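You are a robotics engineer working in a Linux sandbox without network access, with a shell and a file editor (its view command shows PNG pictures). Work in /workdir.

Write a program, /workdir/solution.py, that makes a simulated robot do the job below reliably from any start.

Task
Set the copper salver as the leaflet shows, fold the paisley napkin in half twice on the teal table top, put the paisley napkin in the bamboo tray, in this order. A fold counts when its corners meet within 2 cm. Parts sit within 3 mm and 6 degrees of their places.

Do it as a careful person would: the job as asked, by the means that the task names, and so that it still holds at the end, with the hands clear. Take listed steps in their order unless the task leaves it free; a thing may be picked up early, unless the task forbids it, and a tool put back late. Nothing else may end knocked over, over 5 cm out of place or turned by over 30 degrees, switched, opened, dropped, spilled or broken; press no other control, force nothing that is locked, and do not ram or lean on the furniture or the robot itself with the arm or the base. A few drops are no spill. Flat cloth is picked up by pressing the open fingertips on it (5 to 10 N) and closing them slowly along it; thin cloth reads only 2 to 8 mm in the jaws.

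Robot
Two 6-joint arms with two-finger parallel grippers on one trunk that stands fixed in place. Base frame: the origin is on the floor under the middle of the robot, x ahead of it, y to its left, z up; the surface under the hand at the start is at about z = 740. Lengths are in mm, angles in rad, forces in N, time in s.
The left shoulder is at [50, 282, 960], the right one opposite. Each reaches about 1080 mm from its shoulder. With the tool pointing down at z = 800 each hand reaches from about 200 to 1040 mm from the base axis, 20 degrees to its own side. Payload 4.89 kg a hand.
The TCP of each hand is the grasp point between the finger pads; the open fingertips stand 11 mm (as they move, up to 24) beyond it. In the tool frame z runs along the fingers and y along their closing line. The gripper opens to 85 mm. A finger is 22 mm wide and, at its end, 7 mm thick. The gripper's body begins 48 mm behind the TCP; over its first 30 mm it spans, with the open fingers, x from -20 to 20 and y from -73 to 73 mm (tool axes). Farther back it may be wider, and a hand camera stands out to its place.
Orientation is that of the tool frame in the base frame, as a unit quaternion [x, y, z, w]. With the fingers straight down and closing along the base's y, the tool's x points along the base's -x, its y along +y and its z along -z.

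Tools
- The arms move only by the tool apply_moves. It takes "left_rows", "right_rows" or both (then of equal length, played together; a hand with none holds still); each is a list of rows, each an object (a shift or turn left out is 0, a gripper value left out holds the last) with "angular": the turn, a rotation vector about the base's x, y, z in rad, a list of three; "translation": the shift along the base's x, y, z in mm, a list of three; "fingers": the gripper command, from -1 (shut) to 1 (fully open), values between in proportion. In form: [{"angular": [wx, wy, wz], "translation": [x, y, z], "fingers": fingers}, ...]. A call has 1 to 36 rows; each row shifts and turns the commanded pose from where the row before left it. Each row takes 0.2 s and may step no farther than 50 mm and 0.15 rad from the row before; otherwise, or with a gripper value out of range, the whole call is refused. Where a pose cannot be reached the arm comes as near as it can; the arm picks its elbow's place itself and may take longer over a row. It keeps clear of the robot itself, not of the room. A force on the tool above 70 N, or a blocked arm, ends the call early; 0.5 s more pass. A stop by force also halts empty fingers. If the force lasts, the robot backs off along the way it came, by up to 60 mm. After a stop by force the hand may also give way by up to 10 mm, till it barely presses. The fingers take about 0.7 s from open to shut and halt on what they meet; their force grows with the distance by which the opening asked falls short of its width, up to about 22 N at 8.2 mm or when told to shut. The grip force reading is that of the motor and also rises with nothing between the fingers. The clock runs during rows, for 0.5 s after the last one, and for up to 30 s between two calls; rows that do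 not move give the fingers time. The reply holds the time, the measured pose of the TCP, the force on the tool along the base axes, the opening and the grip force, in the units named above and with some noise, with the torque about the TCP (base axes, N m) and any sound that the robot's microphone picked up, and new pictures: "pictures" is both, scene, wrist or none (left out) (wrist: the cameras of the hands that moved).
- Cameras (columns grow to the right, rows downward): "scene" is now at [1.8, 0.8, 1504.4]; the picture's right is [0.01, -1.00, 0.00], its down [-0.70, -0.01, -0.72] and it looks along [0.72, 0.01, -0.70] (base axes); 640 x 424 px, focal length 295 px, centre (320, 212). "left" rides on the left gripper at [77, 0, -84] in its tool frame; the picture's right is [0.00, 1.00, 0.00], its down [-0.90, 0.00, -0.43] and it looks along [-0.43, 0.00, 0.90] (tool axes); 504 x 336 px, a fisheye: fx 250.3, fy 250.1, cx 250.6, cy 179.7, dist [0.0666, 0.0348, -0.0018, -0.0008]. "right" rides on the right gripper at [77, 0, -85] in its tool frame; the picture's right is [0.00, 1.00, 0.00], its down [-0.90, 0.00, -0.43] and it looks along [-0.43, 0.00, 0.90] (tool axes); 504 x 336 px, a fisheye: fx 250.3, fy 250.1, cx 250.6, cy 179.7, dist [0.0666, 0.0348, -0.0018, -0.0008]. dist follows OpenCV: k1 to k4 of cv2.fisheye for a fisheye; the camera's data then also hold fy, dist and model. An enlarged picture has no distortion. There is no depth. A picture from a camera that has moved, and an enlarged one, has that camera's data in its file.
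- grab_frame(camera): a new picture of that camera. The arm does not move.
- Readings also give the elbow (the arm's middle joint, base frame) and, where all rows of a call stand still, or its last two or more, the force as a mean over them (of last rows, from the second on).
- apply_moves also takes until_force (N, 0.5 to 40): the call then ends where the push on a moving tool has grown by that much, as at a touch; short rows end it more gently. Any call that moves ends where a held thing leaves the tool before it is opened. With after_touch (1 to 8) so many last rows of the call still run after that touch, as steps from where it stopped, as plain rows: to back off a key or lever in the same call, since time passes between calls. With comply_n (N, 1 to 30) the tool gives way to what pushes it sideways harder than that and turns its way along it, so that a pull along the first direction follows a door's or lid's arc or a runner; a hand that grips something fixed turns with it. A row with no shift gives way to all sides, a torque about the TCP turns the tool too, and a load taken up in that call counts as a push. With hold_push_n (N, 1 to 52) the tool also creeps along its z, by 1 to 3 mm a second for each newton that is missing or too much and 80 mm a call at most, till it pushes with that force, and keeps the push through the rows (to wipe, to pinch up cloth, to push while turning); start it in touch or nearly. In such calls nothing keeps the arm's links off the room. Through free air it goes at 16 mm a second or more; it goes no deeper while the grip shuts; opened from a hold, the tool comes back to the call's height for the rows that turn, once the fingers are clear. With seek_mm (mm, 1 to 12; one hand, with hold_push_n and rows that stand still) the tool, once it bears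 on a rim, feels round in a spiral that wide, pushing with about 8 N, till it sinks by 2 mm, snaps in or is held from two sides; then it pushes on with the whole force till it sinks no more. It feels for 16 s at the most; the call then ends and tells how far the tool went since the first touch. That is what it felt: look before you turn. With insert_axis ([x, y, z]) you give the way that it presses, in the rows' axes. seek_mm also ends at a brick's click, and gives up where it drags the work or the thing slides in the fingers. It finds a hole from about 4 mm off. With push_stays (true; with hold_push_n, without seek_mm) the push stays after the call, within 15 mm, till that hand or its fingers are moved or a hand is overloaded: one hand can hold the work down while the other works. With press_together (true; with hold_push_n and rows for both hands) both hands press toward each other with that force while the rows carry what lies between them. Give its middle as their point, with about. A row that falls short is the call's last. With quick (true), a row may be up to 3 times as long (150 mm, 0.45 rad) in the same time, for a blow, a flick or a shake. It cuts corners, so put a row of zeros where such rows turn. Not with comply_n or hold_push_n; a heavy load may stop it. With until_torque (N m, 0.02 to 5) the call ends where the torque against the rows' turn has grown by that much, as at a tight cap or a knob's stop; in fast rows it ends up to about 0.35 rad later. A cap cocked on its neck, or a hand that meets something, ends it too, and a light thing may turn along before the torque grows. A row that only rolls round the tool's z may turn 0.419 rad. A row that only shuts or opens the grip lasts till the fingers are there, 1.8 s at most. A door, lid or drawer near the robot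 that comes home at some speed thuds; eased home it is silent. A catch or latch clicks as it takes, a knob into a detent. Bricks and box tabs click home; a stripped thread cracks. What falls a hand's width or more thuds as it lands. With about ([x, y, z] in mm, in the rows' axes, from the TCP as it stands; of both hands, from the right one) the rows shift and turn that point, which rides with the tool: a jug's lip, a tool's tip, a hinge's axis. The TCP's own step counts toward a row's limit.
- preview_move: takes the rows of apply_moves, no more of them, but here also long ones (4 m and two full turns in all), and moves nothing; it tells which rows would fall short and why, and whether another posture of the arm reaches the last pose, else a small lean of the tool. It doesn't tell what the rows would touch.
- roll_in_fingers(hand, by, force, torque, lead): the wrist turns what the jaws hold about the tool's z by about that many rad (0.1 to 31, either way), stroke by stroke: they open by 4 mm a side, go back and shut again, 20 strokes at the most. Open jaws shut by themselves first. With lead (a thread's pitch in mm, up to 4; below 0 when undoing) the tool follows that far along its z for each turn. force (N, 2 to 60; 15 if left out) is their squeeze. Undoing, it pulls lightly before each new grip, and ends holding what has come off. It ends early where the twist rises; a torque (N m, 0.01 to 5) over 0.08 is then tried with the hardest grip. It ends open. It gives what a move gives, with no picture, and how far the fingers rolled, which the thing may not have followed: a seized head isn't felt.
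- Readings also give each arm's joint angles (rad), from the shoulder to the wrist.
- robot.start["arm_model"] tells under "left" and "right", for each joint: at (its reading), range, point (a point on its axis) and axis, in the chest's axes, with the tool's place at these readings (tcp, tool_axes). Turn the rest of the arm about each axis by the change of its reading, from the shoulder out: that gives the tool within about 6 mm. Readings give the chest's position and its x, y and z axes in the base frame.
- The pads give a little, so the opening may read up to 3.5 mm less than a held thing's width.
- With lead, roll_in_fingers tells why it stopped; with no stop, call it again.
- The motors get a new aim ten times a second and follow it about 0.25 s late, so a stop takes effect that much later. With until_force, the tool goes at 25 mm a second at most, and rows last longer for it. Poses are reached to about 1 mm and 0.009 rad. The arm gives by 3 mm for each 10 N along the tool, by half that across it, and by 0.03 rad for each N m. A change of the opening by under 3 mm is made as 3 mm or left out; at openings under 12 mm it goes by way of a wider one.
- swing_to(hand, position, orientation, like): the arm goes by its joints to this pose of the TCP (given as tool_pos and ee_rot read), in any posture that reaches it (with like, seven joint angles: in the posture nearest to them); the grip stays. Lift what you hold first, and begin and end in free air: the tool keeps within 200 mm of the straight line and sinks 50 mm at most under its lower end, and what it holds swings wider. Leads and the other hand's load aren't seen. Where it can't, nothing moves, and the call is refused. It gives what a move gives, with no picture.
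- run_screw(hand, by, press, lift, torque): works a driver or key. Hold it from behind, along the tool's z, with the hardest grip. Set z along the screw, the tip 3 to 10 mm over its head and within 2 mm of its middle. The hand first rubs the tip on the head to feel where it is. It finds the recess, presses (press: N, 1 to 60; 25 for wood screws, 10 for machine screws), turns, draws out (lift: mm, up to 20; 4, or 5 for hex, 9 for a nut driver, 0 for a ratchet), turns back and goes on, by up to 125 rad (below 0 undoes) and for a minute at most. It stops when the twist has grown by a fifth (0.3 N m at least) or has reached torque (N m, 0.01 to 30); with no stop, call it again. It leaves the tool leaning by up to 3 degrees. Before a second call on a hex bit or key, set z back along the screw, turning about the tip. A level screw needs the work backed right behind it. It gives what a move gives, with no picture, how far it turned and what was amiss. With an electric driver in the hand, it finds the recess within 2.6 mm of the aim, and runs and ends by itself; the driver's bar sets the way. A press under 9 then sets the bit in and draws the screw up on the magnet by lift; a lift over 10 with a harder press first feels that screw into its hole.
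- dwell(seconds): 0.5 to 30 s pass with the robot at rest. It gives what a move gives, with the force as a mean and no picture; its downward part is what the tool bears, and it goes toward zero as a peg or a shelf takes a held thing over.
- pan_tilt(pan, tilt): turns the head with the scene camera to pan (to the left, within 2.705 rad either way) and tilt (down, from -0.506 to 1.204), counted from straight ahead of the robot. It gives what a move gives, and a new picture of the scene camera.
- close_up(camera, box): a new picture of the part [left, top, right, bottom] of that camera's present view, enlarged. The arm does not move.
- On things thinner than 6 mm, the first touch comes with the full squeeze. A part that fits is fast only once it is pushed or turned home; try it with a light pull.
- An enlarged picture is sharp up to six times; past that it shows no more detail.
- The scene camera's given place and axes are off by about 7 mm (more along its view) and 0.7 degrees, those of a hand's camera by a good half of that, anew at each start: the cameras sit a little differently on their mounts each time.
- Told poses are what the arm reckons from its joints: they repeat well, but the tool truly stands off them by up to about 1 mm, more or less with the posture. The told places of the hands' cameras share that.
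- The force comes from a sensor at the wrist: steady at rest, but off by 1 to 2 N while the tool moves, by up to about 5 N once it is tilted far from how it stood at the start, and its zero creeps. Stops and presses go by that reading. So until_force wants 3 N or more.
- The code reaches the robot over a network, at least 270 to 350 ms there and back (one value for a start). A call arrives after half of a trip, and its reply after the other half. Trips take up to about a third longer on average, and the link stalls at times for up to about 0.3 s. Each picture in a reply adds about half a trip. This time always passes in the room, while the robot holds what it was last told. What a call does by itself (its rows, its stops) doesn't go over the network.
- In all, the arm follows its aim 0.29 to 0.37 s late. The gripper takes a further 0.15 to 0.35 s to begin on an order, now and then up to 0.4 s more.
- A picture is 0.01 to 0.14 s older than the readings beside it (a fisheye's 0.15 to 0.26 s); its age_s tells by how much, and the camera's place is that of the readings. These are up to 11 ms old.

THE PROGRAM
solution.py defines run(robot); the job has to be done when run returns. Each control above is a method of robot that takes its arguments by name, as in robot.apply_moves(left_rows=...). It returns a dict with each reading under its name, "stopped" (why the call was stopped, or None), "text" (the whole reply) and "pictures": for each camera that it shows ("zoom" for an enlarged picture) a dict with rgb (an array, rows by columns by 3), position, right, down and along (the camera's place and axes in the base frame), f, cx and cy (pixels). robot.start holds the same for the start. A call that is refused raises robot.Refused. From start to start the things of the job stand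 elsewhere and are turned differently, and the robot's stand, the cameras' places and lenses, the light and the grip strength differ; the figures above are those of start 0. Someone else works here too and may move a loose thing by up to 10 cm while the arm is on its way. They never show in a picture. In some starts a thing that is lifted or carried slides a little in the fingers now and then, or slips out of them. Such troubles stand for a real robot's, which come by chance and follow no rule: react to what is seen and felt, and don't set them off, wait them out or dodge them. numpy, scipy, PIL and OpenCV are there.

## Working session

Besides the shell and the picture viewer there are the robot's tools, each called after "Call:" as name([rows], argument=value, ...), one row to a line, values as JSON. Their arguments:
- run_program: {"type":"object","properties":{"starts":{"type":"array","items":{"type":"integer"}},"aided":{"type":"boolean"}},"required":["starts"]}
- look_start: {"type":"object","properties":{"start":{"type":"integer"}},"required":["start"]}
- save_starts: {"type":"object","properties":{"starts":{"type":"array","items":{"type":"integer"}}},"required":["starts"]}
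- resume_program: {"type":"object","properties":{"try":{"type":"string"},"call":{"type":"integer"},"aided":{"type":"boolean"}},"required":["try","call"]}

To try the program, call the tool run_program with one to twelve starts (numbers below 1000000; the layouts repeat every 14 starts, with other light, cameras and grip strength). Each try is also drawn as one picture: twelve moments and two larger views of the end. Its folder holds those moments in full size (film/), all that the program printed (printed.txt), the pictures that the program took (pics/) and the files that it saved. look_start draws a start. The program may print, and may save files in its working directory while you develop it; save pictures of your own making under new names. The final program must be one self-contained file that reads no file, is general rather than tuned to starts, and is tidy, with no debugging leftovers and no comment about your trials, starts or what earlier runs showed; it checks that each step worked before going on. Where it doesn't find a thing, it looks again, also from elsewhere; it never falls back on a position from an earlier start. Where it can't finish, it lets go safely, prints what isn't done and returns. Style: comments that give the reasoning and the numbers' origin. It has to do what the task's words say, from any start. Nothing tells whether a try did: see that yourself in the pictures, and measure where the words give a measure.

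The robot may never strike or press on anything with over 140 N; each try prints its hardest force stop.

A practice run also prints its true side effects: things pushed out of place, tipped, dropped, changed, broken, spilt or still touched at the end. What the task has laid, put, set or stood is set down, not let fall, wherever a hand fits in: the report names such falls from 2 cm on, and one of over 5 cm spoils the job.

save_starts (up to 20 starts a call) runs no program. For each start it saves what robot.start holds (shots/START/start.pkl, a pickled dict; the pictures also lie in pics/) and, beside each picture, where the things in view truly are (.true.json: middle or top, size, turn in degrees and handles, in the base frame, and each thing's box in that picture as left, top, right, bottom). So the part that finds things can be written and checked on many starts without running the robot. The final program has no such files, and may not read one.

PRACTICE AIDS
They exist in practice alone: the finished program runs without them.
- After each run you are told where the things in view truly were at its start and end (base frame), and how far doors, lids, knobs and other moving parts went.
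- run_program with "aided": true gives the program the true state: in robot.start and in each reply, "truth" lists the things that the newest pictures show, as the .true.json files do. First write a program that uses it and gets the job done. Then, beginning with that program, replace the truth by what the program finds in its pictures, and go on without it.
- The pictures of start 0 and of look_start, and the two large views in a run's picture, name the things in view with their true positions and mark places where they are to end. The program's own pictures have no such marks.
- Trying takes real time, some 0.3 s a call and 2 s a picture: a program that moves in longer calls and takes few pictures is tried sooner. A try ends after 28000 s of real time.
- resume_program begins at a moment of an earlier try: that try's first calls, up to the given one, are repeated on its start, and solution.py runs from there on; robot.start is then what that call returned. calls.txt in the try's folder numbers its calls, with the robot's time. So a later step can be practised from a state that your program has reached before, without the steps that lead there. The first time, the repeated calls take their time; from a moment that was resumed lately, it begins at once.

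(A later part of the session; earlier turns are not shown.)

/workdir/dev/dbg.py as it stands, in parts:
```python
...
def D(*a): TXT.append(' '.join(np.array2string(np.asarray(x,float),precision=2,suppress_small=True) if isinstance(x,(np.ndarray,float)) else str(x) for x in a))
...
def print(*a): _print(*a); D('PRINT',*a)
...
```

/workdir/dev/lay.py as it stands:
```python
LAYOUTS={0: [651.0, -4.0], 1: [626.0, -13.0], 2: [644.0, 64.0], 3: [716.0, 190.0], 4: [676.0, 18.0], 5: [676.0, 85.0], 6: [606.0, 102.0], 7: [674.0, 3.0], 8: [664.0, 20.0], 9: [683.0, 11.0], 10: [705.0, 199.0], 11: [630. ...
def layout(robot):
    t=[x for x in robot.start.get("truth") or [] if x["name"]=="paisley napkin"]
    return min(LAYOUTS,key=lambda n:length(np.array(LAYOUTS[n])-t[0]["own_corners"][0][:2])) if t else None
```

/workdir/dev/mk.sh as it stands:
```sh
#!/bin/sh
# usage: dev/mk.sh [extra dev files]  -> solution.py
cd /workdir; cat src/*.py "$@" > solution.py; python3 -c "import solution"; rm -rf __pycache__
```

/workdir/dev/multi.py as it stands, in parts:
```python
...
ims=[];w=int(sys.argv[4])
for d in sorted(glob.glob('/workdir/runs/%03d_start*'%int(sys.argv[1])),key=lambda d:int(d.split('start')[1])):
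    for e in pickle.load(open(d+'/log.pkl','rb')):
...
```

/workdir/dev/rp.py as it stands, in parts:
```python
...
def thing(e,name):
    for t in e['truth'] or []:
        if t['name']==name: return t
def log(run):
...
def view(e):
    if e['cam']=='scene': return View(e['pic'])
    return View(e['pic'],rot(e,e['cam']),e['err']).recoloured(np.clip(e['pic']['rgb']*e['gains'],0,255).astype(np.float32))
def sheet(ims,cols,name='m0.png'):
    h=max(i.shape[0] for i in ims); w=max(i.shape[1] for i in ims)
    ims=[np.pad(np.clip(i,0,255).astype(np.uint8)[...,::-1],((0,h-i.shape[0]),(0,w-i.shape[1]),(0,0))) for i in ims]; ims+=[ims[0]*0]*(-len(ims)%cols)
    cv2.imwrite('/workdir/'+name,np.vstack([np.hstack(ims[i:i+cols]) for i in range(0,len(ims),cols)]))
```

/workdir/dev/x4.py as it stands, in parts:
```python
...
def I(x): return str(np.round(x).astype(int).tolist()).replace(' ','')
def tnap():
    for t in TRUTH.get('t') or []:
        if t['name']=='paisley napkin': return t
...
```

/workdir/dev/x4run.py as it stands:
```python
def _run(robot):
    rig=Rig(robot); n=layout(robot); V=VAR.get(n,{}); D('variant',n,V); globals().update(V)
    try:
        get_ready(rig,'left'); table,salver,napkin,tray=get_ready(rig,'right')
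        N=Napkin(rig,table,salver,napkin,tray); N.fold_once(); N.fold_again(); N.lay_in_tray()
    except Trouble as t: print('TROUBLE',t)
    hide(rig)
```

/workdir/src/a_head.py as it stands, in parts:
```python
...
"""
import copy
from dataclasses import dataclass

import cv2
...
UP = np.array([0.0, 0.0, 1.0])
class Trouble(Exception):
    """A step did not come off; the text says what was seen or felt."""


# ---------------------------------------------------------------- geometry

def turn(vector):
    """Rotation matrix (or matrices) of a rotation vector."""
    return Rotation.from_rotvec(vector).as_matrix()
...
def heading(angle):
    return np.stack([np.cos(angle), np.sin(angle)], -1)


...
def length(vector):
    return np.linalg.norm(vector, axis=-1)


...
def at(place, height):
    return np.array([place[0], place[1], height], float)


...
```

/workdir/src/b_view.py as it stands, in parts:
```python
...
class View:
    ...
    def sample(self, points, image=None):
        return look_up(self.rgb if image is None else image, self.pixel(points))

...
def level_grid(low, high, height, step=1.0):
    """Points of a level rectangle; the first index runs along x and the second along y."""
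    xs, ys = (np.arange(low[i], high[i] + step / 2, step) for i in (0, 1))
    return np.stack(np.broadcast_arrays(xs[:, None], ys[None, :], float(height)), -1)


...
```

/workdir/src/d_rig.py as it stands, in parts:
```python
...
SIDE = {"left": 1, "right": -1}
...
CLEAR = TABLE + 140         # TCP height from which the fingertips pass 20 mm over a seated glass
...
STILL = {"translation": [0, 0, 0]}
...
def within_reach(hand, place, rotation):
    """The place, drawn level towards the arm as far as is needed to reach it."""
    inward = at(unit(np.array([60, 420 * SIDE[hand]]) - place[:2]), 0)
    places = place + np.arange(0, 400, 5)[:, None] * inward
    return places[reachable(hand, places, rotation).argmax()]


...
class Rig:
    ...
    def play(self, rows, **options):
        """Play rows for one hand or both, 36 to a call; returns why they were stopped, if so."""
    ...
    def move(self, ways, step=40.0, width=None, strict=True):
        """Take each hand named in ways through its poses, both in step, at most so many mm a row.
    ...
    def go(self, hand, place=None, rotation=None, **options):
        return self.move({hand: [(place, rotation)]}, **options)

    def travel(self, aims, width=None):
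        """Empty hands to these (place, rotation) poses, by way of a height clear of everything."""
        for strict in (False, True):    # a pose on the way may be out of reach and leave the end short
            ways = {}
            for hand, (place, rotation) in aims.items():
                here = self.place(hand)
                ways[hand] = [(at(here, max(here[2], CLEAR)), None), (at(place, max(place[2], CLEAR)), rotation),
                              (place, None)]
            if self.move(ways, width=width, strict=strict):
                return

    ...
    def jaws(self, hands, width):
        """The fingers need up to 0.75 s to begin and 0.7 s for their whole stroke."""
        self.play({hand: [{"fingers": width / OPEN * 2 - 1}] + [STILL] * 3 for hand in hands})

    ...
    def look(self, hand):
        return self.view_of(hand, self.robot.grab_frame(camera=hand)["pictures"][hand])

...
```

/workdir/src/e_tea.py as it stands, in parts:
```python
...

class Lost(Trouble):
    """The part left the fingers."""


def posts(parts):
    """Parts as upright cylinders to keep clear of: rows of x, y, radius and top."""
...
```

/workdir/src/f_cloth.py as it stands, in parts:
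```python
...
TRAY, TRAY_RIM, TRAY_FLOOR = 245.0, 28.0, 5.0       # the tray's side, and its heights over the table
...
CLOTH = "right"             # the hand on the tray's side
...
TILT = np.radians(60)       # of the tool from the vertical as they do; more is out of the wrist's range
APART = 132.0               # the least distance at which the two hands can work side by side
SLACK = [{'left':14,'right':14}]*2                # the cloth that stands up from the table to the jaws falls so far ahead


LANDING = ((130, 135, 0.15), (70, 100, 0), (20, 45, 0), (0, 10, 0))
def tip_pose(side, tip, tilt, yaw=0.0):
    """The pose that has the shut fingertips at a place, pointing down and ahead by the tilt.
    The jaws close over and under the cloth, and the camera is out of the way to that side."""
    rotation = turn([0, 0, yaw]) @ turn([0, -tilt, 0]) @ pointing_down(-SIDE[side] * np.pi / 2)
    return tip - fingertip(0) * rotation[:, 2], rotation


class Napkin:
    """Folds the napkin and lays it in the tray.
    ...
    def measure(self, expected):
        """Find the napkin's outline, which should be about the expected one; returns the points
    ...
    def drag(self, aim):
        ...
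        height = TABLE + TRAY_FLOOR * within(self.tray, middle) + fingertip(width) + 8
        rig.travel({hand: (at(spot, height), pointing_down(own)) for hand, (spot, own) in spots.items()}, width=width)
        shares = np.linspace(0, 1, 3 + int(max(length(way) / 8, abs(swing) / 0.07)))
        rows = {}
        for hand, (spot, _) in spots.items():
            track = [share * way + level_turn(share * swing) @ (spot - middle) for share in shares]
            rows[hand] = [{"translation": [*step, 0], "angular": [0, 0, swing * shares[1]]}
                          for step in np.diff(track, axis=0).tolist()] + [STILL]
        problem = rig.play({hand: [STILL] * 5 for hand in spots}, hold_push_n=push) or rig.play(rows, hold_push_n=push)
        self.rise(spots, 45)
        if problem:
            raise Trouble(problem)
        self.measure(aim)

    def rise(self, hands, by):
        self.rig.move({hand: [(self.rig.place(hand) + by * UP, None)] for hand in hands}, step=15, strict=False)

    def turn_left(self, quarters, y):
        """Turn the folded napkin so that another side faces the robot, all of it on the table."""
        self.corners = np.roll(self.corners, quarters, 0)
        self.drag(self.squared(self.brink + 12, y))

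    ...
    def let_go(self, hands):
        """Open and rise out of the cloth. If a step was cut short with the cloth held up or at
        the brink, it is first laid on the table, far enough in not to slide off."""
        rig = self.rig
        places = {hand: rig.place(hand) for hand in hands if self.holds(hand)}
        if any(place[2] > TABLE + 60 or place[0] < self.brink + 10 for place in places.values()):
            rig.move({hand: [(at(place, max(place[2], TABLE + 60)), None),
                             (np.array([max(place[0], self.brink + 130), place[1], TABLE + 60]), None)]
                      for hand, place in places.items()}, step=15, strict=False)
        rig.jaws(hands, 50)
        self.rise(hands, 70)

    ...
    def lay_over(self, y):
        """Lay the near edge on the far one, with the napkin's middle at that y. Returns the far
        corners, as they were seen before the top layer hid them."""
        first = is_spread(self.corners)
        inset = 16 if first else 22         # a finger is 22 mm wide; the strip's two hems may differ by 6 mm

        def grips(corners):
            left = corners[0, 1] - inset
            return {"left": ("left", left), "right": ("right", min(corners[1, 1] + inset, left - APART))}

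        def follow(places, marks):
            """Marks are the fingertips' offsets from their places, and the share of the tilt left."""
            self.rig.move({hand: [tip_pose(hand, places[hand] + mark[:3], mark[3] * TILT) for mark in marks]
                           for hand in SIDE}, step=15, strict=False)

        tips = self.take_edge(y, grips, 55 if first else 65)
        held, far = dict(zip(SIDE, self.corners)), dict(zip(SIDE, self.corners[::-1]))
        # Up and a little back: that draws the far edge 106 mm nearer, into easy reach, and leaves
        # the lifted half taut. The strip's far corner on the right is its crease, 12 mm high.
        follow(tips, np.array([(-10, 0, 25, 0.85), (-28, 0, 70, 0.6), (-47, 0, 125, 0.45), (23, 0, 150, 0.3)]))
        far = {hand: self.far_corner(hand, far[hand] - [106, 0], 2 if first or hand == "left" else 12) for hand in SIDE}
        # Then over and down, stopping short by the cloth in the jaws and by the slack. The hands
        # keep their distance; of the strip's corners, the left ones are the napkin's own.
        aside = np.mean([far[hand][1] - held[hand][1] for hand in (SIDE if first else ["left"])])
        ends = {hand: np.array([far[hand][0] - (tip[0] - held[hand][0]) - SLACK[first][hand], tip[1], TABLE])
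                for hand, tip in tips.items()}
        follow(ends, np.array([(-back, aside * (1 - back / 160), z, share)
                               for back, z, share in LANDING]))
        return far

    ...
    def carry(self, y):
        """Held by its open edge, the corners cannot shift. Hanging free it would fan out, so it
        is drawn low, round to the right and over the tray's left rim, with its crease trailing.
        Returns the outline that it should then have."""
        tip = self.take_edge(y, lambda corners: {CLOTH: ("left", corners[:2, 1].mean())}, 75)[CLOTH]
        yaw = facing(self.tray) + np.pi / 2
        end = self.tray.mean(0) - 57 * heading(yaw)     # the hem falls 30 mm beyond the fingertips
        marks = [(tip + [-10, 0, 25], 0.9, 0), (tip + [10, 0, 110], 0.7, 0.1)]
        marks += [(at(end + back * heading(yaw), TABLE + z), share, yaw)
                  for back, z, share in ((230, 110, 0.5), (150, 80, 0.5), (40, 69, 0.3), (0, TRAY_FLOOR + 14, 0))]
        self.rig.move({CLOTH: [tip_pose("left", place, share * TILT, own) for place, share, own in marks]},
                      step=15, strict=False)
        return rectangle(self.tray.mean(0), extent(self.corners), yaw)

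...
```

View /workdir/runs/029_start35/film.png

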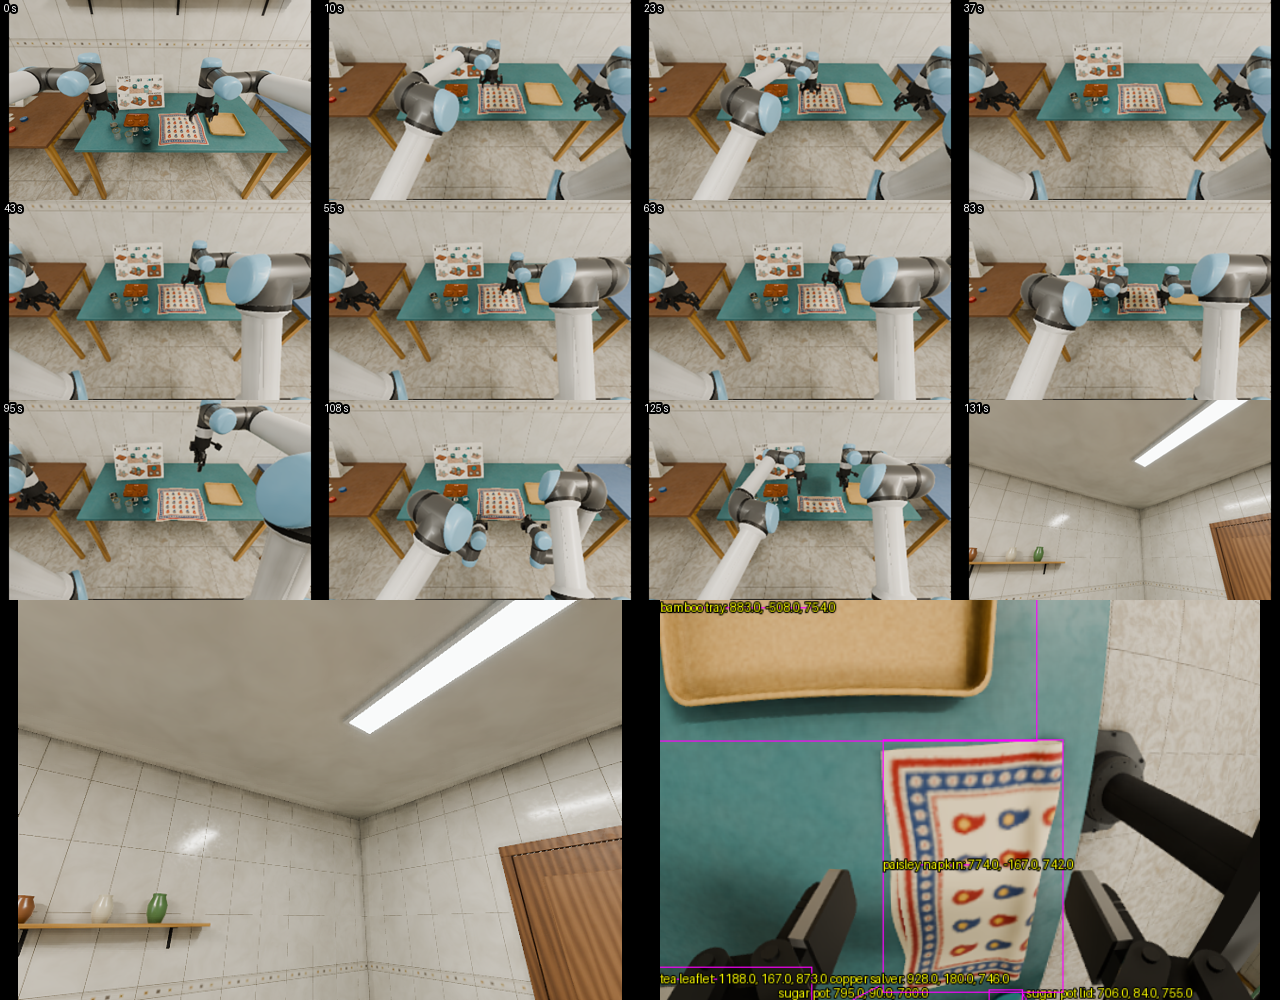

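View /workdir/m0.png

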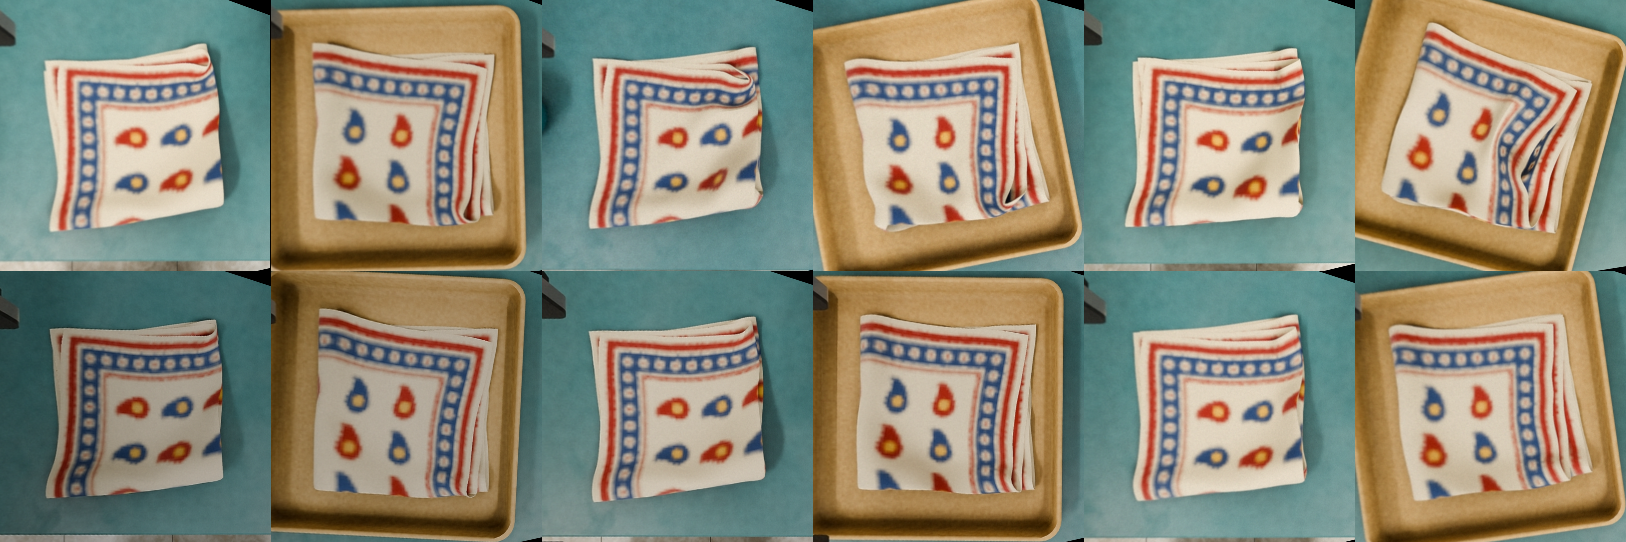

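```bash
cd /workdir; python3 - <<'EOF'
p='src/a_head.py'; s=open(p).read()
s=s.replace('''import copy
''','''import copy
from contextlib import suppress
''').replace('''felt."""

''','''felt."""


class Lost(Trouble):
    """What was in the fingers has left them."""

''',1)
open(p,'w').write(s)
p='src/e_tea.py'; s=open(p).read()
s=s.replace('''class Lost(Trouble):
    """The part left the fingers."""


''','')
open(p,'w').write(s)
p='src/d_rig.py'; s=open(p).read()
s=s.replace('''            raise Trouble(problem)
        return not problem''','''            raise (Lost if "left the tool" in problem else Trouble)(problem)
        return not problem''')
s=s.replace('''                here = self.place(hand)
                ways[hand] = [(at(here, max(here[2], CLEAR)), None), (at(place, max(place[2], CLEAR)), rotation),
                              (place, None)]
''','''                here = self.place(hand)
                above = within_reach(hand, at(here, max(here[2], CLEAR)), self.rotation(hand))
                ways[hand] = [(above, None), (at(place, max(place[2], CLEAR)), rotation), (place, None)]
''')
open(p,'w').write(s)
p='src/f_cloth.py'; s=open(p).read()
a=s.index('        problem = rig.play({hand: [STILL] * 5'); b=s.index('    def turn_left(')
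s=s[:a]+'''        rig.play({hand: [STILL] * 5 for hand in spots}, hold_push_n=push)
        place, rotation = rig.place(CLOTH)[:2], rig.rotation(CLOTH)
        rig.play(rows, hold_push_n=push)
        # Even if that was stopped, the napkin has gone as far as the hand has.
        expected = rig.place(CLOTH)[:2] + (corners - place) @ (rig.rotation(CLOTH) @ rotation.T)[:2, :2].T
        self.rise(spots, 45)
        self.measure(expected)

    def rise(self, hands, by):
        with suppress(Lost):        # cloth that clung to the fingers has dropped off, as it should
            self.rig.move({hand: [(self.rig.place(hand) + by * UP, None)] for hand in hands}, step=15, strict=False)

'''+s[b:]
s=s.replace('''SLACK = [{'left':14,'right':14}]*2                 # the cloth that stands up from the table to the jaws falls so far ahead
LANDING = ((130, 135, 0.15), (70, 100, 0), (20, 45, 0), (0, 10, 0))
''','')
s=s.replace('''side by side
''','''side by side
# Cloth that stands between the table and the jaws falls ahead when let go. The amounts are
# measured, for the first fold and the second; the weave yields more on the left than on the right.
SLACK = {"left": (20, 13), "right": (3, 5)}
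''')
s=s.replace("SLACK[first][hand]","SLACK[hand][0 if first else 1]").replace("in LANDING]","in ((130, 135, 0.15), (70, 100, 0), (20, 45, 0), (0, 10, 0))]")
s=s.replace("(0, TRAY_FLOOR + 14, 0))]","(0, TRAY_FLOOR + DROP[0], DROP[1]))]").replace("- 57 * heading(yaw)","- DROP[2] * heading(yaw)").replace("\n\n\ndef tip_pose","\nDROP=(14,0,47)\n\n\ndef tip_pose")
open(p,'w').write(s)
EOF
grep -n -B3 -A3 '^SLACK' src/f_cloth.py
cat > dev/var.py <<'EOF'
OPENING=50
_A=dict(OPENING=30,DROP=(22,0,42))
_B=dict(OPENING=30,DROP=(14,0,47))
_C=dict(OPENING=50,DROP=(26,0,38))
_D=dict(OPENING=30,DROP=(18,-0.3,50))
VAR={n:(_A,_B,_C,_D)[n%4] for n in range(14)}
def _let_go(self,hands):
    rig=self.rig; o=np.array([self.brink,0,740]); fold=len(hands)==2
    if not fold:
        rig.look(CLOTH); C=np.array(tnap()['own_corners']); D('   held MAX %.0f'%max(length(a-c) for a in C for c in C), I(rig.place(CLOTH)))
    rig.jaws(hands,50 if fold else OPENING)
    if not fold: rig.look(CLOTH)
    self.rise(hands,70)
Napkin.let_go=_let_go
EOF
dev/mk.sh dev/dbg.py dev/lay.py dev/x4.py dev/var.py dev/x4run.py && echo ok
```

```text
98-APART = 132.0               # the least distance at which the two hands can work side by side
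99-# Cloth that stands between the table and the jaws falls ahead when let go. The amounts are
100-# measured, for the first fold and the second; the weave yields more on the left than on the right.
101:SLACK = {"left": (20, 13), "right": (3, 5)}
102:SLACK = [{'left':14,'right':14}]*2                # the cloth that stands up from the table to the jaws falls so far ahead
103-
104-
105-LANDING = ((130, 135, 0.15), (70, 100, 0), (20, 45, 0), (0, 10, 0))
ok
```

```bash
cd /workdir; sed -i -e '/^SLACK = \[/d' -e '/^LANDING = /d' -e 's/^APART = .*/&\nDROP=(14,0,47)/' src/f_cloth.py; sed -n 93,112p src/f_cloth.py; grep -n 'LANDING\|DROP\|SLACK' src/f_cloth.py; dev/mk.sh dev/dbg.py dev/lay.py dev/x4.py dev/var.py dev/x4run.py && python3 -m pyflakes solution.py 2>&1 | head
```

```text
CLOTH = "right"             # the hand on the tray's side
OVERHANG = 24.0             # the cloth is stiff enough to stand out so far; at 35 mm it hangs down
GAP = 4.0                   # between the fingertips and the table's brink as they take the overhang
TILT = np.radians(60)       # of the tool from the vertical as they do; more is out of the wrist's range
APART = 132.0               # the least distance at which the two hands can work side by side
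DROP=(14,0,47)
# Cloth that stands between the table and the jaws falls ahead when let go. The amounts are
# measured, for the first fold and the second; the weave yields more on the left than on the right.
SLACK = {"left": (20, 13), "right": (3, 5)}


def tip_pose(side, tip, tilt, yaw=0.0):
    """The pose that has the shut fingertips at a place, pointing down and ahead by the tilt.
    The jaws close over and under the cloth, and the camera is out of the way to that side."""
    rotation = turn([0, 0, yaw]) @ turn([0, -tilt, 0]) @ pointing_down(-SIDE[side] * np.pi / 2)
    return tip - fingertip(0) * rotation[:, 2], rotation


class Napkin:
99:DROP=(14,0,47)
102:SLACK = {"left": (20, 13), "right": (3, 5)}
333:        ends = {hand: np.array([far[hand][0] - (tip[0] - held[hand][0]) - SLACK[hand][0 if first else 1], tip[1], TABLE])
369:        end = self.tray.mean(0) - DROP[2] * heading(yaw)     # the hem falls 30 mm beyond the fingertips
372:                  for back, z, share in ((230, 110, 0.5), (150, 80, 0.5), (40, 69, 0.3), (0, TRAY_FLOOR + DROP[0], DROP[1]))]
python3.13: No module named pyflakes
```

Call:
run_program(starts=[35,36,37,38,39,40,41,44], aided=true)

```text
start 35: the program ran to its end; ended at 298 s after 117 calls; force stops 0; side effects: none; picture: runs/030_start35/film.png
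truly, at the start (base frame, mm): glass holder middle [840.0, 344.0, 760.0], turned 57.0 degrees; guest glass middle [735.0, 287.0, 780.0], turned 101.0 degrees; glass holder middle [782.0, 180.0, 760.0], turned 93.0 degrees; guest glass middle [703.0, 195.0, 780.0], turned 4.0 degrees; sugar pot middle [795.0, 90.0, 760.0], turned -89.0 degrees; sugar pot lid middle [706.0, 84.0, 755.0], turned 101.0 degrees; paisley napkin middle [853.0, -172.0, 740.0], its own corners [[674.0, 3.0, 741.0], [682.0, -341.0, 741.0], [1023.0, -339.0, 741.0], [1015.0, 4.0, 741.0]], 100% lying open; teal table top top [1013.0, -150.0, 740.0], turned -90.0 degrees; guest basket top [883.0, -508.0, 745.0], turned -93.0 degrees
truly, at the end (base frame, mm): guest glass middle [735.0, 287.0, 780.0], turned 101.0 degrees; glass holder middle [782.0, 180.0, 760.0], turned 93.0 degrees; guest glass middle [703.0, 195.0, 780.0], turned 4.0 degrees; sugar pot middle [795.0, 90.0, 760.0], turned -89.0 degrees; sugar pot lid middle [706.0, 84.0, 755.0], turned 101.0 degrees; paisley napkin middle [887.0, -518.0, 748.0], its own corners [[962.0, -612.0, 749.0], [961.0, -606.0, 748.0], [960.0, -604.0, 746.0], [947.0, -606.0, 749.0]], 27% lying open; teal table top top [1013.0, -150.0, 740.0], turned -90.0 degrees; guest basket top [883.0, -508.0, 745.0], turned -93.0 degrees

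start 36: the program ran to its end; ended at 289 s after 117 calls; force stops 0; side effects: none; picture: runs/030_start36/film.png
truly, at the start (base frame, mm): glass holder middle [850.0, 386.0, 760.0], turned 134.0 degrees; guest glass middle [683.0, 355.0, 780.0], turned -88.0 degrees; glass holder middle [695.0, 191.0, 760.0], turned 89.0 degrees; guest glass middle [713.0, 88.0, 780.0], turned -1.0 degrees; sugar pot middle [605.0, 250.0, 760.0], turned -120.0 degrees; sugar pot lid middle [637.0, 105.0, 755.0], turned -88.0 degrees; paisley napkin middle [840.0, -158.0, 740.0], its own corners [[664.0, 20.0, 741.0], [666.0, -324.0, 741.0], [1007.0, -328.0, 741.0], [1005.0, 15.0, 741.0]], 100% lying open; teal table top top [963.0, -150.0, 740.0], turned -90.0 degrees; guest basket top [871.0, -462.0, 745.0], turned -90.0 degrees; copper salver middle [878.0, 180.0, 746.0], turned -90.0 degrees
truly, at the end (base frame, mm): glass holder middle [695.0, 191.0, 760.0], turned 89.0 degrees; guest glass middle [713.0, 88.0, 780.0], turned -1.0 degrees; sugar pot middle [605.0, 250.0, 760.0], turned -120.0 degrees; sugar pot lid middle [637.0, 105.0, 755.0], turned -88.0 degrees; paisley napkin middle [878.0, -458.0, 749.0], its own corners [[961.0, -543.0, 748.0], [959.0, -537.0, 747.0], [959.0, -536.0, 746.0], [954.0, -533.0, 749.0]], 27% lying open; teal table top top [963.0, -150.0, 740.0], turned -90.0 degrees; guest basket top [871.0, -462.0, 745.0], turned -90.0 degrees

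start 37: the program ran to its end; ended at 287 s after 115 calls; force stops 0; side effects: none; picture: runs/030_start37/film.png
truly, at the start (base frame, mm): glass holder middle [867.0, 338.0, 760.0], turned 56.0 degrees; guest glass middle [669.0, 267.0, 780.0], turned -84.0 degrees; glass holder middle [750.0, 181.0, 760.0], turned 92.0 degrees; guest glass middle [653.0, 358.0, 780.0], turned 156.0 degrees; sugar pot middle [649.0, 180.0, 760.0], turned -82.0 degrees; sugar pot lid middle [650.0, 65.0, 755.0], turned 54.0 degrees; paisley napkin middle [851.0, -175.0, 740.0], its own corners [[683.0, 11.0, 741.0], [670.0, -333.0, 741.0], [1011.0, -353.0, 741.0], [1024.0, -9.0, 741.0]], 100% lying open; teal table top top [963.0, -150.0, 740.0], turned -90.0 degrees; guest basket top [839.0, -517.0, 745.0], turned -94.0 degrees; copper salver middle [878.0, 180.0, 746.0], turned -90.0 degrees
truly, at the end (base frame, mm): guest glass middle [669.0, 267.0, 780.0], turned -84.0 degrees; glass holder middle [750.0, 181.0, 760.0], turned 92.0 degrees; sugar pot middle [649.0, 180.0, 760.0], turned -82.0 degrees; sugar pot lid middle [650.0, 65.0, 755.0], turned 54.0 degrees; paisley napkin middle [840.0, -517.0, 749.0], its own corners [[915.0, -607.0, 748.0], [909.0, -603.0, 747.0], [919.0, -602.0, 746.0], [910.0, -603.0, 749.0]], 27% lying open; teal table top top [963.0, -150.0, 740.0], turned -90.0 degrees; guest basket top [839.0, -517.0, 745.0], turned -94.0 degrees

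start 38: the program ran to its end; ended at 284 s after 115 calls; force stops 0; side effects: none; picture: runs/030_start38/film.png
truly, at the start (base frame, mm): glass holder middle [786.0, 558.0, 760.0], turned -169.0 degrees; guest glass middle [700.0, 456.0, 780.0], turned 104.0 degrees; glass holder middle [771.0, 351.0, 760.0], turned 91.0 degrees; guest glass middle [687.0, 372.0, 780.0], turned -85.0 degrees; sugar pot middle [767.0, 257.0, 760.0], turned 94.0 degrees; sugar pot lid middle [681.0, 287.0, 755.0], turned -115.0 degrees; paisley napkin middle [880.0, 20.0, 740.0], its own corners [[705.0, 199.0, 741.0], [705.0, -144.0, 741.0], [1046.0, -151.0, 741.0], [1046.0, 192.0, 741.0]], 100% lying open; teal table top top [1013.0, 50.0, 740.0], turned -90.0 degrees; guest basket top [913.0, -329.0, 745.0], turned -79.0 degrees; copper salver middle [928.0, 380.0, 746.0], turned -90.0 degrees
truly, at the end (base frame, mm): guest glass middle [700.0, 456.0, 780.0], turned 104.0 degrees; glass holder middle [771.0, 351.0, 760.0], turned 91.0 degrees; guest glass middle [687.0, 372.0, 780.0], turned -85.0 degrees; sugar pot middle [767.0, 257.0, 760.0], turned 94.0 degrees; sugar pot lid middle [681.0, 287.0, 755.0], turned -115.0 degrees; paisley napkin middle [915.0, -321.0, 749.0], its own corners [[1013.0, -387.0, 748.0], [1012.0, -381.0, 747.0], [1013.0, -380.0, 746.0], [1004.0, -380.0, 750.0]], 27% lying open; teal table top top [1013.0, 50.0, 740.0], turned -90.0 degrees; guest basket top [913.0, -329.0, 745.0], turned -79.0 degrees

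start 39: the program ran to its end; ended at 290 s after 115 calls; force stops 0; side effects: none; picture: runs/030_start39/film.png
truly, at the start (base frame, mm): glass holder middle [687.0, 423.0, 760.0], turned 91.0 degrees; guest glass middle [826.0, 379.0, 780.0], turned 127.0 degrees; glass holder middle [670.0, 179.0, 760.0], turned 77.0 degrees; guest glass middle [721.0, 315.0, 780.0], turned -89.0 degrees; sugar pot middle [735.0, 83.0, 760.0], turned -92.0 degrees; sugar pot lid middle [648.0, 69.0, 755.0], turned -90.0 degrees; paisley napkin middle [819.0, -131.0, 740.0], its own corners [[630.0, 33.0, 741.0], [658.0, -309.0, 741.0], [999.0, -288.0, 741.0], [971.0, 54.0, 741.0]], 100% lying open; teal table top top [963.0, -150.0, 740.0], turned -90.0 degrees; guest basket top [791.0, -551.0, 745.0], turned -100.0 degrees; bamboo tray middle [791.0, -551.0, 754.0], turned -100.0 degrees; copper salver middle [878.0, 180.0, 746.0], turned -90.0 degrees
truly, at the end (base frame, mm): glass holder middle [670.0, 179.0, 760.0], turned 77.0 degrees; guest glass middle [721.0, 315.0, 780.0], turned -89.0 degrees; sugar pot middle [735.0, 83.0, 760.0], turned -92.0 degrees; sugar pot lid middle [648.0, 69.0, 755.0], turned -90.0 degrees; paisley napkin middle [792.0, -559.0, 749.0], its own corners [[867.0, -652.0, 748.0], [855.0, -653.0, 746.0], [858.0, -651.0, 746.0], [854.0, -646.0, 749.0]], 27% lying open; teal table top top [963.0, -150.0, 740.0], turned -90.0 degrees; guest basket top [791.0, -551.0, 745.0], turned -100.0 degrees

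start 40: the program ran to its end; ended at 300 s after 117 calls; force stops 0; side effects: none; picture: runs/030_start40/film.png
truly, at the start (base frame, mm): glass holder middle [813.0, 332.0, 760.0], turned 154.0 degrees; guest glass middle [792.0, 436.0, 780.0], turned 169.0 degrees; glass holder middle [735.0, 219.0, 760.0], turned 89.0 degrees; guest glass middle [645.0, 157.0, 780.0], turned -143.0 degrees; sugar pot middle [738.0, 95.0, 760.0], turned 10.0 degrees; sugar pot lid middle [688.0, 311.0, 755.0], turned 112.0 degrees; paisley napkin middle [854.0, -165.0, 740.0], its own corners [[674.0, 9.0, 741.0], [683.0, -334.0, 741.0], [1025.0, -332.0, 741.0], [1016.0, 11.0, 741.0]], 100% lying open; teal table top top [963.0, -150.0, 740.0], turned -90.0 degrees; guest basket top [831.0, -522.0, 745.0], turned -110.0 degrees; copper salver middle [878.0, 180.0, 746.0], turned -90.0 degrees
truly, at the end (base frame, mm): glass holder middle [735.0, 219.0, 760.0], turned 89.0 degrees; guest glass middle [645.0, 157.0, 780.0], turned -143.0 degrees; sugar pot middle [738.0, 95.0, 760.0], turned 10.0 degrees; sugar pot lid middle [688.0, 311.0, 755.0], turned 112.0 degrees; paisley napkin middle [836.0, -521.0, 749.0], its own corners [[879.0, -628.0, 748.0], [878.0, -626.0, 747.0], [887.0, -626.0, 746.0], [875.0, -622.0, 749.0]], 27% lying open; teal table top top [963.0, -150.0, 740.0], turned -90.0 degrees; guest basket top [831.0, -522.0, 745.0], turned -110.0 degrees

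start 41: the program ran to its end; ended at 300 s after 115 calls; force stops 0; side effects: none; picture: runs/030_start41/film.png
truly, at the start (base frame, mm): glass holder middle [893.0, 524.0, 760.0], turned 155.0 degrees; guest glass middle [688.0, 351.0, 780.0], turned -88.0 degrees; glass holder middle [792.0, 409.0, 760.0], turned 171.0 degrees; guest glass middle [730.0, 264.0, 780.0], turned 105.0 degrees; sugar pot middle [788.0, 170.0, 760.0], turned -106.0 degrees; sugar pot lid middle [697.0, 166.0, 755.0], turned -118.0 degrees; paisley napkin middle [889.0, -87.0, 740.0], its own corners [[711.0, 89.0, 741.0], [717.0, -254.0, 741.0], [1058.0, -255.0, 741.0], [1052.0, 88.0, 741.0]], 100% lying open; teal table top top [1013.0, -50.0, 740.0], turned -90.0 degrees; guest basket top [930.0, -466.0, 745.0], turned -95.0 degrees
truly, at the end (base frame, mm): guest glass middle [688.0, 351.0, 780.0], turned -88.0 degrees; guest glass middle [730.0, 264.0, 780.0], turned 105.0 degrees; sugar pot middle [788.0, 170.0, 760.0], turned -106.0 degrees; sugar pot lid middle [697.0, 166.0, 755.0], turned -118.0 degrees; paisley napkin middle [936.0, -465.0, 749.0], its own corners [[1008.0, -558.0, 748.0], [1006.0, -553.0, 747.0], [1011.0, -553.0, 746.0], [1004.0, -549.0, 749.0]], 27% lying open; teal table top top [1013.0, -50.0, 740.0], turned -90.0 degrees; guest basket top [930.0, -466.0, 745.0], turned -95.0 degrees

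start 44: the program ran to its end; ended at 137 s after 64 calls; force stops 0; side effects: none; picture: runs/030_start44/film.png
truly, at the start (base frame, mm): glass holder middle [760.0, 402.0, 760.0], turned 39.0 degrees; guest glass middle [638.0, 257.0, 780.0], turned 109.0 degrees; glass holder middle [730.0, 264.0, 760.0], turned 115.0 degrees; guest glass middle [718.0, 495.0, 780.0], turned 66.0 degrees; sugar pot middle [729.0, 101.0, 760.0], turned -82.0 degrees; sugar pot lid middle [637.0, 122.0, 755.0], turned -25.0 degrees; paisley napkin middle [826.0, -108.0, 740.0], its own corners [[644.0, 64.0, 741.0], [658.0, -280.0, 741.0], [999.0, -272.0, 741.0], [985.0, 71.0, 741.0]], 100% lying open; teal table top top [963.0, -100.0, 740.0], turned -90.0 degrees; guest basket top [911.0, -446.0, 745.0], turned -105.0 degrees; bamboo tray middle [911.0, -446.0, 754.0], turned -105.0 degrees
truly, at the end (base frame, mm): guest glass middle [638.0, 257.0, 780.0], turned 109.0 degrees; glass holder middle [730.0, 264.0, 760.0], turned 115.0 degrees; sugar pot middle [742.0, 91.0, 769.0], turned -140.0 degrees; sugar pot lid middle [637.0, 122.0, 755.0], turned -25.0 degrees; paisley napkin middle [718.0, -89.0, 743.0], its own corners [[775.0, 82.0, 760.0], [796.0, -250.0, 743.0], [800.0, -262.0, 741.0], [806.0, 82.0, 741.0]], 53% lying open; teal table top top [963.0, -100.0, 740.0], turned -90.0 degrees; guest basket top [911.0, -446.0, 745.0], turned -105.0 degrees
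TROUBLE the fold's corners lie 39 mm apart
```

```bash
cd /workdir; for s in 36 40 37 41 38 35 39; do echo == $s $(grep -E -e 'held|d03|STOP|PRINT|scoop' runs/030_start$s/dbg.txt | cut -c1-150 | sed 's/^[0-9]* //' | tr -s ' ' | tr '\n' '|'); done; sed -n '/^brink/,$p' runs/030_start44/dbg.txt; cat > /tmp/a.py <<'EOF'
exec(open('/workdir/dev/rp.py').read())
ims=[]
for s in (36,40,37,41,38,35,39):
    L=log('030_start%d'%s); es=[e for e in L if e['cam']=='right' and 'measure' in e['tag'] and e['pic'].get('dist') is None and thing(e,'paisley napkin') and thing(e,'paisley napkin')['lies_open']<.4]
    for e in (es[0],es[-1]):
        v=view(e); m=np.array(thing(e,'paisley napkin')['centre'])[:2]; ims.append(v.sample(level_grid(m-135,m+135,748,1.0))[::-1,::-1])
L=log('030_start44')
for e in L[-3:]: ims.append(cv2.resize(e['pic']['rgb'],(271,271),interpolation=cv2.INTER_AREA))
sheet(ims,6)
EOF
python3 /tmp/a.py
```

```text
== 36 scoop [1.6, 1.9]| d03 [8,-4] d12 [-1,1]| d03 [5,8] d12 [0,-1]|scoop [2.9, 2.6]| d03 [0,10] d12 [-1,-1] d32 [3,-8] MAX 10| d03 [-1,-10] d12 [1,2] d32 [-2,9] MAX 10|scoop [3.8]| held MAX 19 [875,-504,789]| d03 [7,-10] d12 [0,-1] d32 [-5,3] MAX 12|
== 40 scoop [1.8, 1.8]| d03 [10,-10] d12 [-9,-2]| d03 [9,10] d12 [1,-9]|scoop [2.4, 2.4]| d03 [0,8] d12 [4,-8] d32 [4,-13] MAX 14| d03 [-2,-7] d12 [-2,9] d32 [-1,13] MAX 13|scoop [3.8]| held MAX 22 [816,-561,791]| d03 [4,-6] d12 [-9,0] d32 [-12,4] MAX 13|
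== 37 scoop [1.7, 1.7]| d03 [4,-10] d12 [-12,2]| d03 [9,3] d12 [-3,-12]|scoop [2.0, 2.0]| d03 [0,7] d12 [0,-13] d32 [6,-12] MAX 14| d03 [-2,-7] d12 [1,12] d32 [-4,12] MAX 13|scoop [3.6]| held MAX 30 [837,-563,785]| d03 [5,-4] d12 [-10,-1] d32 [-9,-1] MAX 10|
== 41 scoop [1.5, 1.5]| d03 [10,-7] d12 [-7,1]| d03 [7,9] d12 [-2,-6]|scoop [2.4, 2.4]| d03 [2,7] d12 [0,-7] d32 [3,-9] MAX 10| d03 [-3,-6] d12 [2,7] d32 [-1,8] MAX 9|scoop [3.9]| held MAX 20 [929,-512,786]| d03 [4,-9] d12 [-5,0] d32 [-7,4] MAX 10|
== 38 scoop [1.4, 1.4]| d03 [11,-5] d12 [-3,2]| d03 [5,10] d12 [-2,-3]|scoop [2.2, 2.2]| d03 [3,11] d12 [-1,-3] d32 [1,-10] MAX 12| d03 [-5,-10] d12 [1,4] d32 [1,10] MAX 11|scoop [3.6]| held MAX 19 [923,-366,793]| d03 [9,-7] d12 [-1,-1] d32 [-9,0] MAX 12|
== 35 scoop [1.6, 2.0]| d03 [13,-6] d12 [1,1]| d03 [7,13] d12 [-1,0]|scoop [2.3, 2.3]| d03 [-1,16] d12 [-2,0] d32 [7,-15] MAX 18| d03 [-2,-17] d12 [1,0] d32 [-4,16] MAX 17|scoop [3.6]| held MAX 46 [882,-552,786]| d03 [15,-6] d12 [1,-2] d32 [-13,-2] MAX 16|
== 39 scoop [1.9, 1.6]| d03 [-1,-3] d12 [-5,0]| d03 [4,-1] d12 [-1,-5]|scoop [2.4, 2.4]| d03 [-1,12] d12 [1,-5] d32 [1,-7] MAX 12| d03 [0,-12] d12 [0,6] d32 [1,6] MAX 12|scoop [4.0]| held MAX 18 [785,-592,785]| d03 [13,-6] d12 [-3,-2] d32 [-4,5] MAX 14|
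brink 587.5
tray [909,-447] err [-2,-1] 0
44 seen [[55,63],[69,-278],[410,-271],[396,61]] T [[56,64],[70,-280],[412,-272],[398,71]] top 2
50 seen [[-27,94],[-26,-246],[315,-253],[314,88]] T [[-20,96],[-20,-248],[320,-255],[318,89]] top 2
54 scoop [1.5, 1.5]
56 far l [219,82] exp [11,-6] 1.5
57 far r [207,-260] exp [-2,-7] T [[14,95],[14,-246],[210,-262],[220,82]] 1.5
62 seen [[53,91],[43,-260],[209,-260],[181,119]] T [[188,82],[208,-250],[212,-262],[218,82]] top 32
   top [185,62] [206,-245]
   d03 [-31,0] d12 [-4,12]
PRINT TROUBLE the fold's corners lie 39 mm apart
```

View /workdir/m0.png

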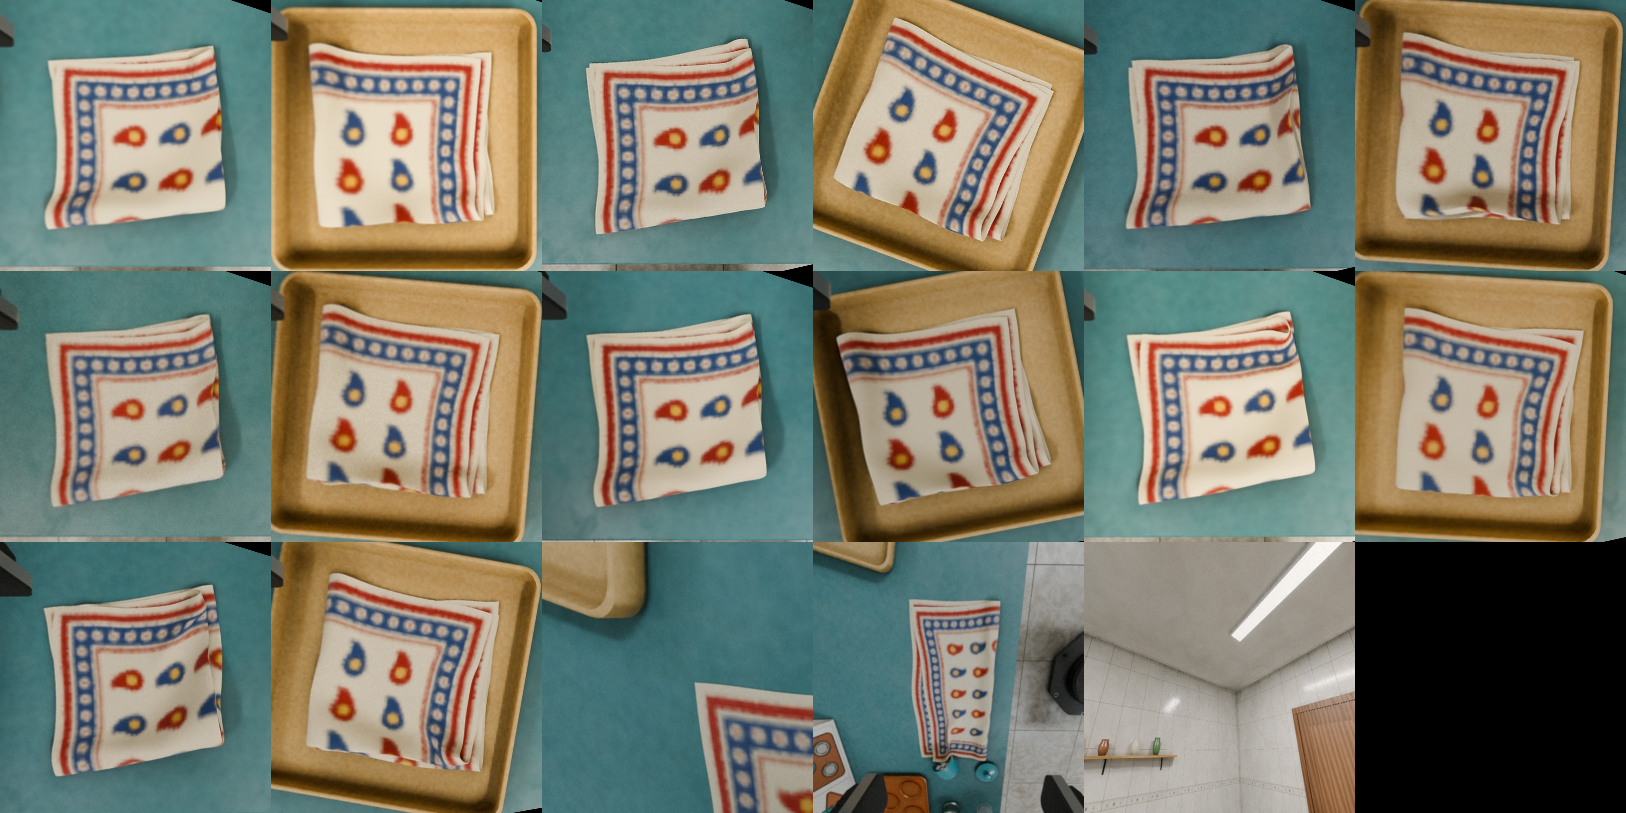

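```bash
cd /workdir; python3 - <<'EOF'
p='src/f_cloth.py'; s=open(p).read()
s=s.replace("DROP=(14,0,47)\n","")
s=s.replace('''# Cloth that stands between the table and the jaws falls ahead when let go. The amounts are
# measured, for the first fold and the second; the weave yields more on the left than on the right.
SLACK = {"left": (20, 13), "right": (3, 5)}
''','''# Cloth that stands between the table and the jaws falls ahead when it is let go: so far, as
# measured for the first fold and for the second. The crease rolls further on at its left end.
SLACK = {"left": (24, 16), "right": (7, 6)}
''')
s=s.replace("(0, TRAY_FLOOR + DROP[0], DROP[1]))]","(0, TRAY_FLOOR + 18, 0))]").replace("- DROP[2] * heading(yaw)     # the hem falls 30 mm beyond the fingertips","- 45 * heading(yaw)     # the hem falls 40 mm beyond the fingertips")
s=s.replace('("left", corners[:2, 1].mean())','("left", corners[:, 1].mean())')
s=s.replace('''        rig.jaws(hands, 50)
        self.rise(hands, 70)''','''        rig.jaws(hands, 30)         # a wider stroke would ruck the top layer
        self.rise(hands, 70)''')
s=s.replace('''        # keep their distance; of the strip's corners, the left ones are the napkin's own.
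        aside = np.mean([far[hand][1] - held[hand][1] for hand in (SIDE if first else ["left"])])
''','''        # keep their distance; of the strip's corners, the left ones are the napkin's own. A left
        # corner curls some 6 mm inwards as it falls, which is shared out.
        aside = np.mean([far[hand][1] - held[hand][1] for hand in (SIDE if first else ["left"])]) + 3
''')
open(p,'w').write(s)
EOF
cat > dev/sum.py <<'EOF'
# usage: sum.py RUNNO : one line of cloth numbers per start + troubles
import sys,glob,re
for d in sorted(glob.glob('/workdir/runs/%03d_start*'%int(sys.argv[1])),key=lambda d:int(d.split('start')[1])):
    T=open(d+'/dbg.txt').read().split('\n')
    k=[re.sub(r'^\d+ ','',l.strip()) for l in T if re.search('d03|scoop',l)]
    print(d.split('start')[1],' | '.join(k[:2]+k[3:5]+k[6:]))
    for l in T:
        if re.search('STOP|Error',l): print('     ',l[:150])
EOF
dev/mk.sh dev/dbg.py dev/x4.py && echo ok
```

```text
ok
```

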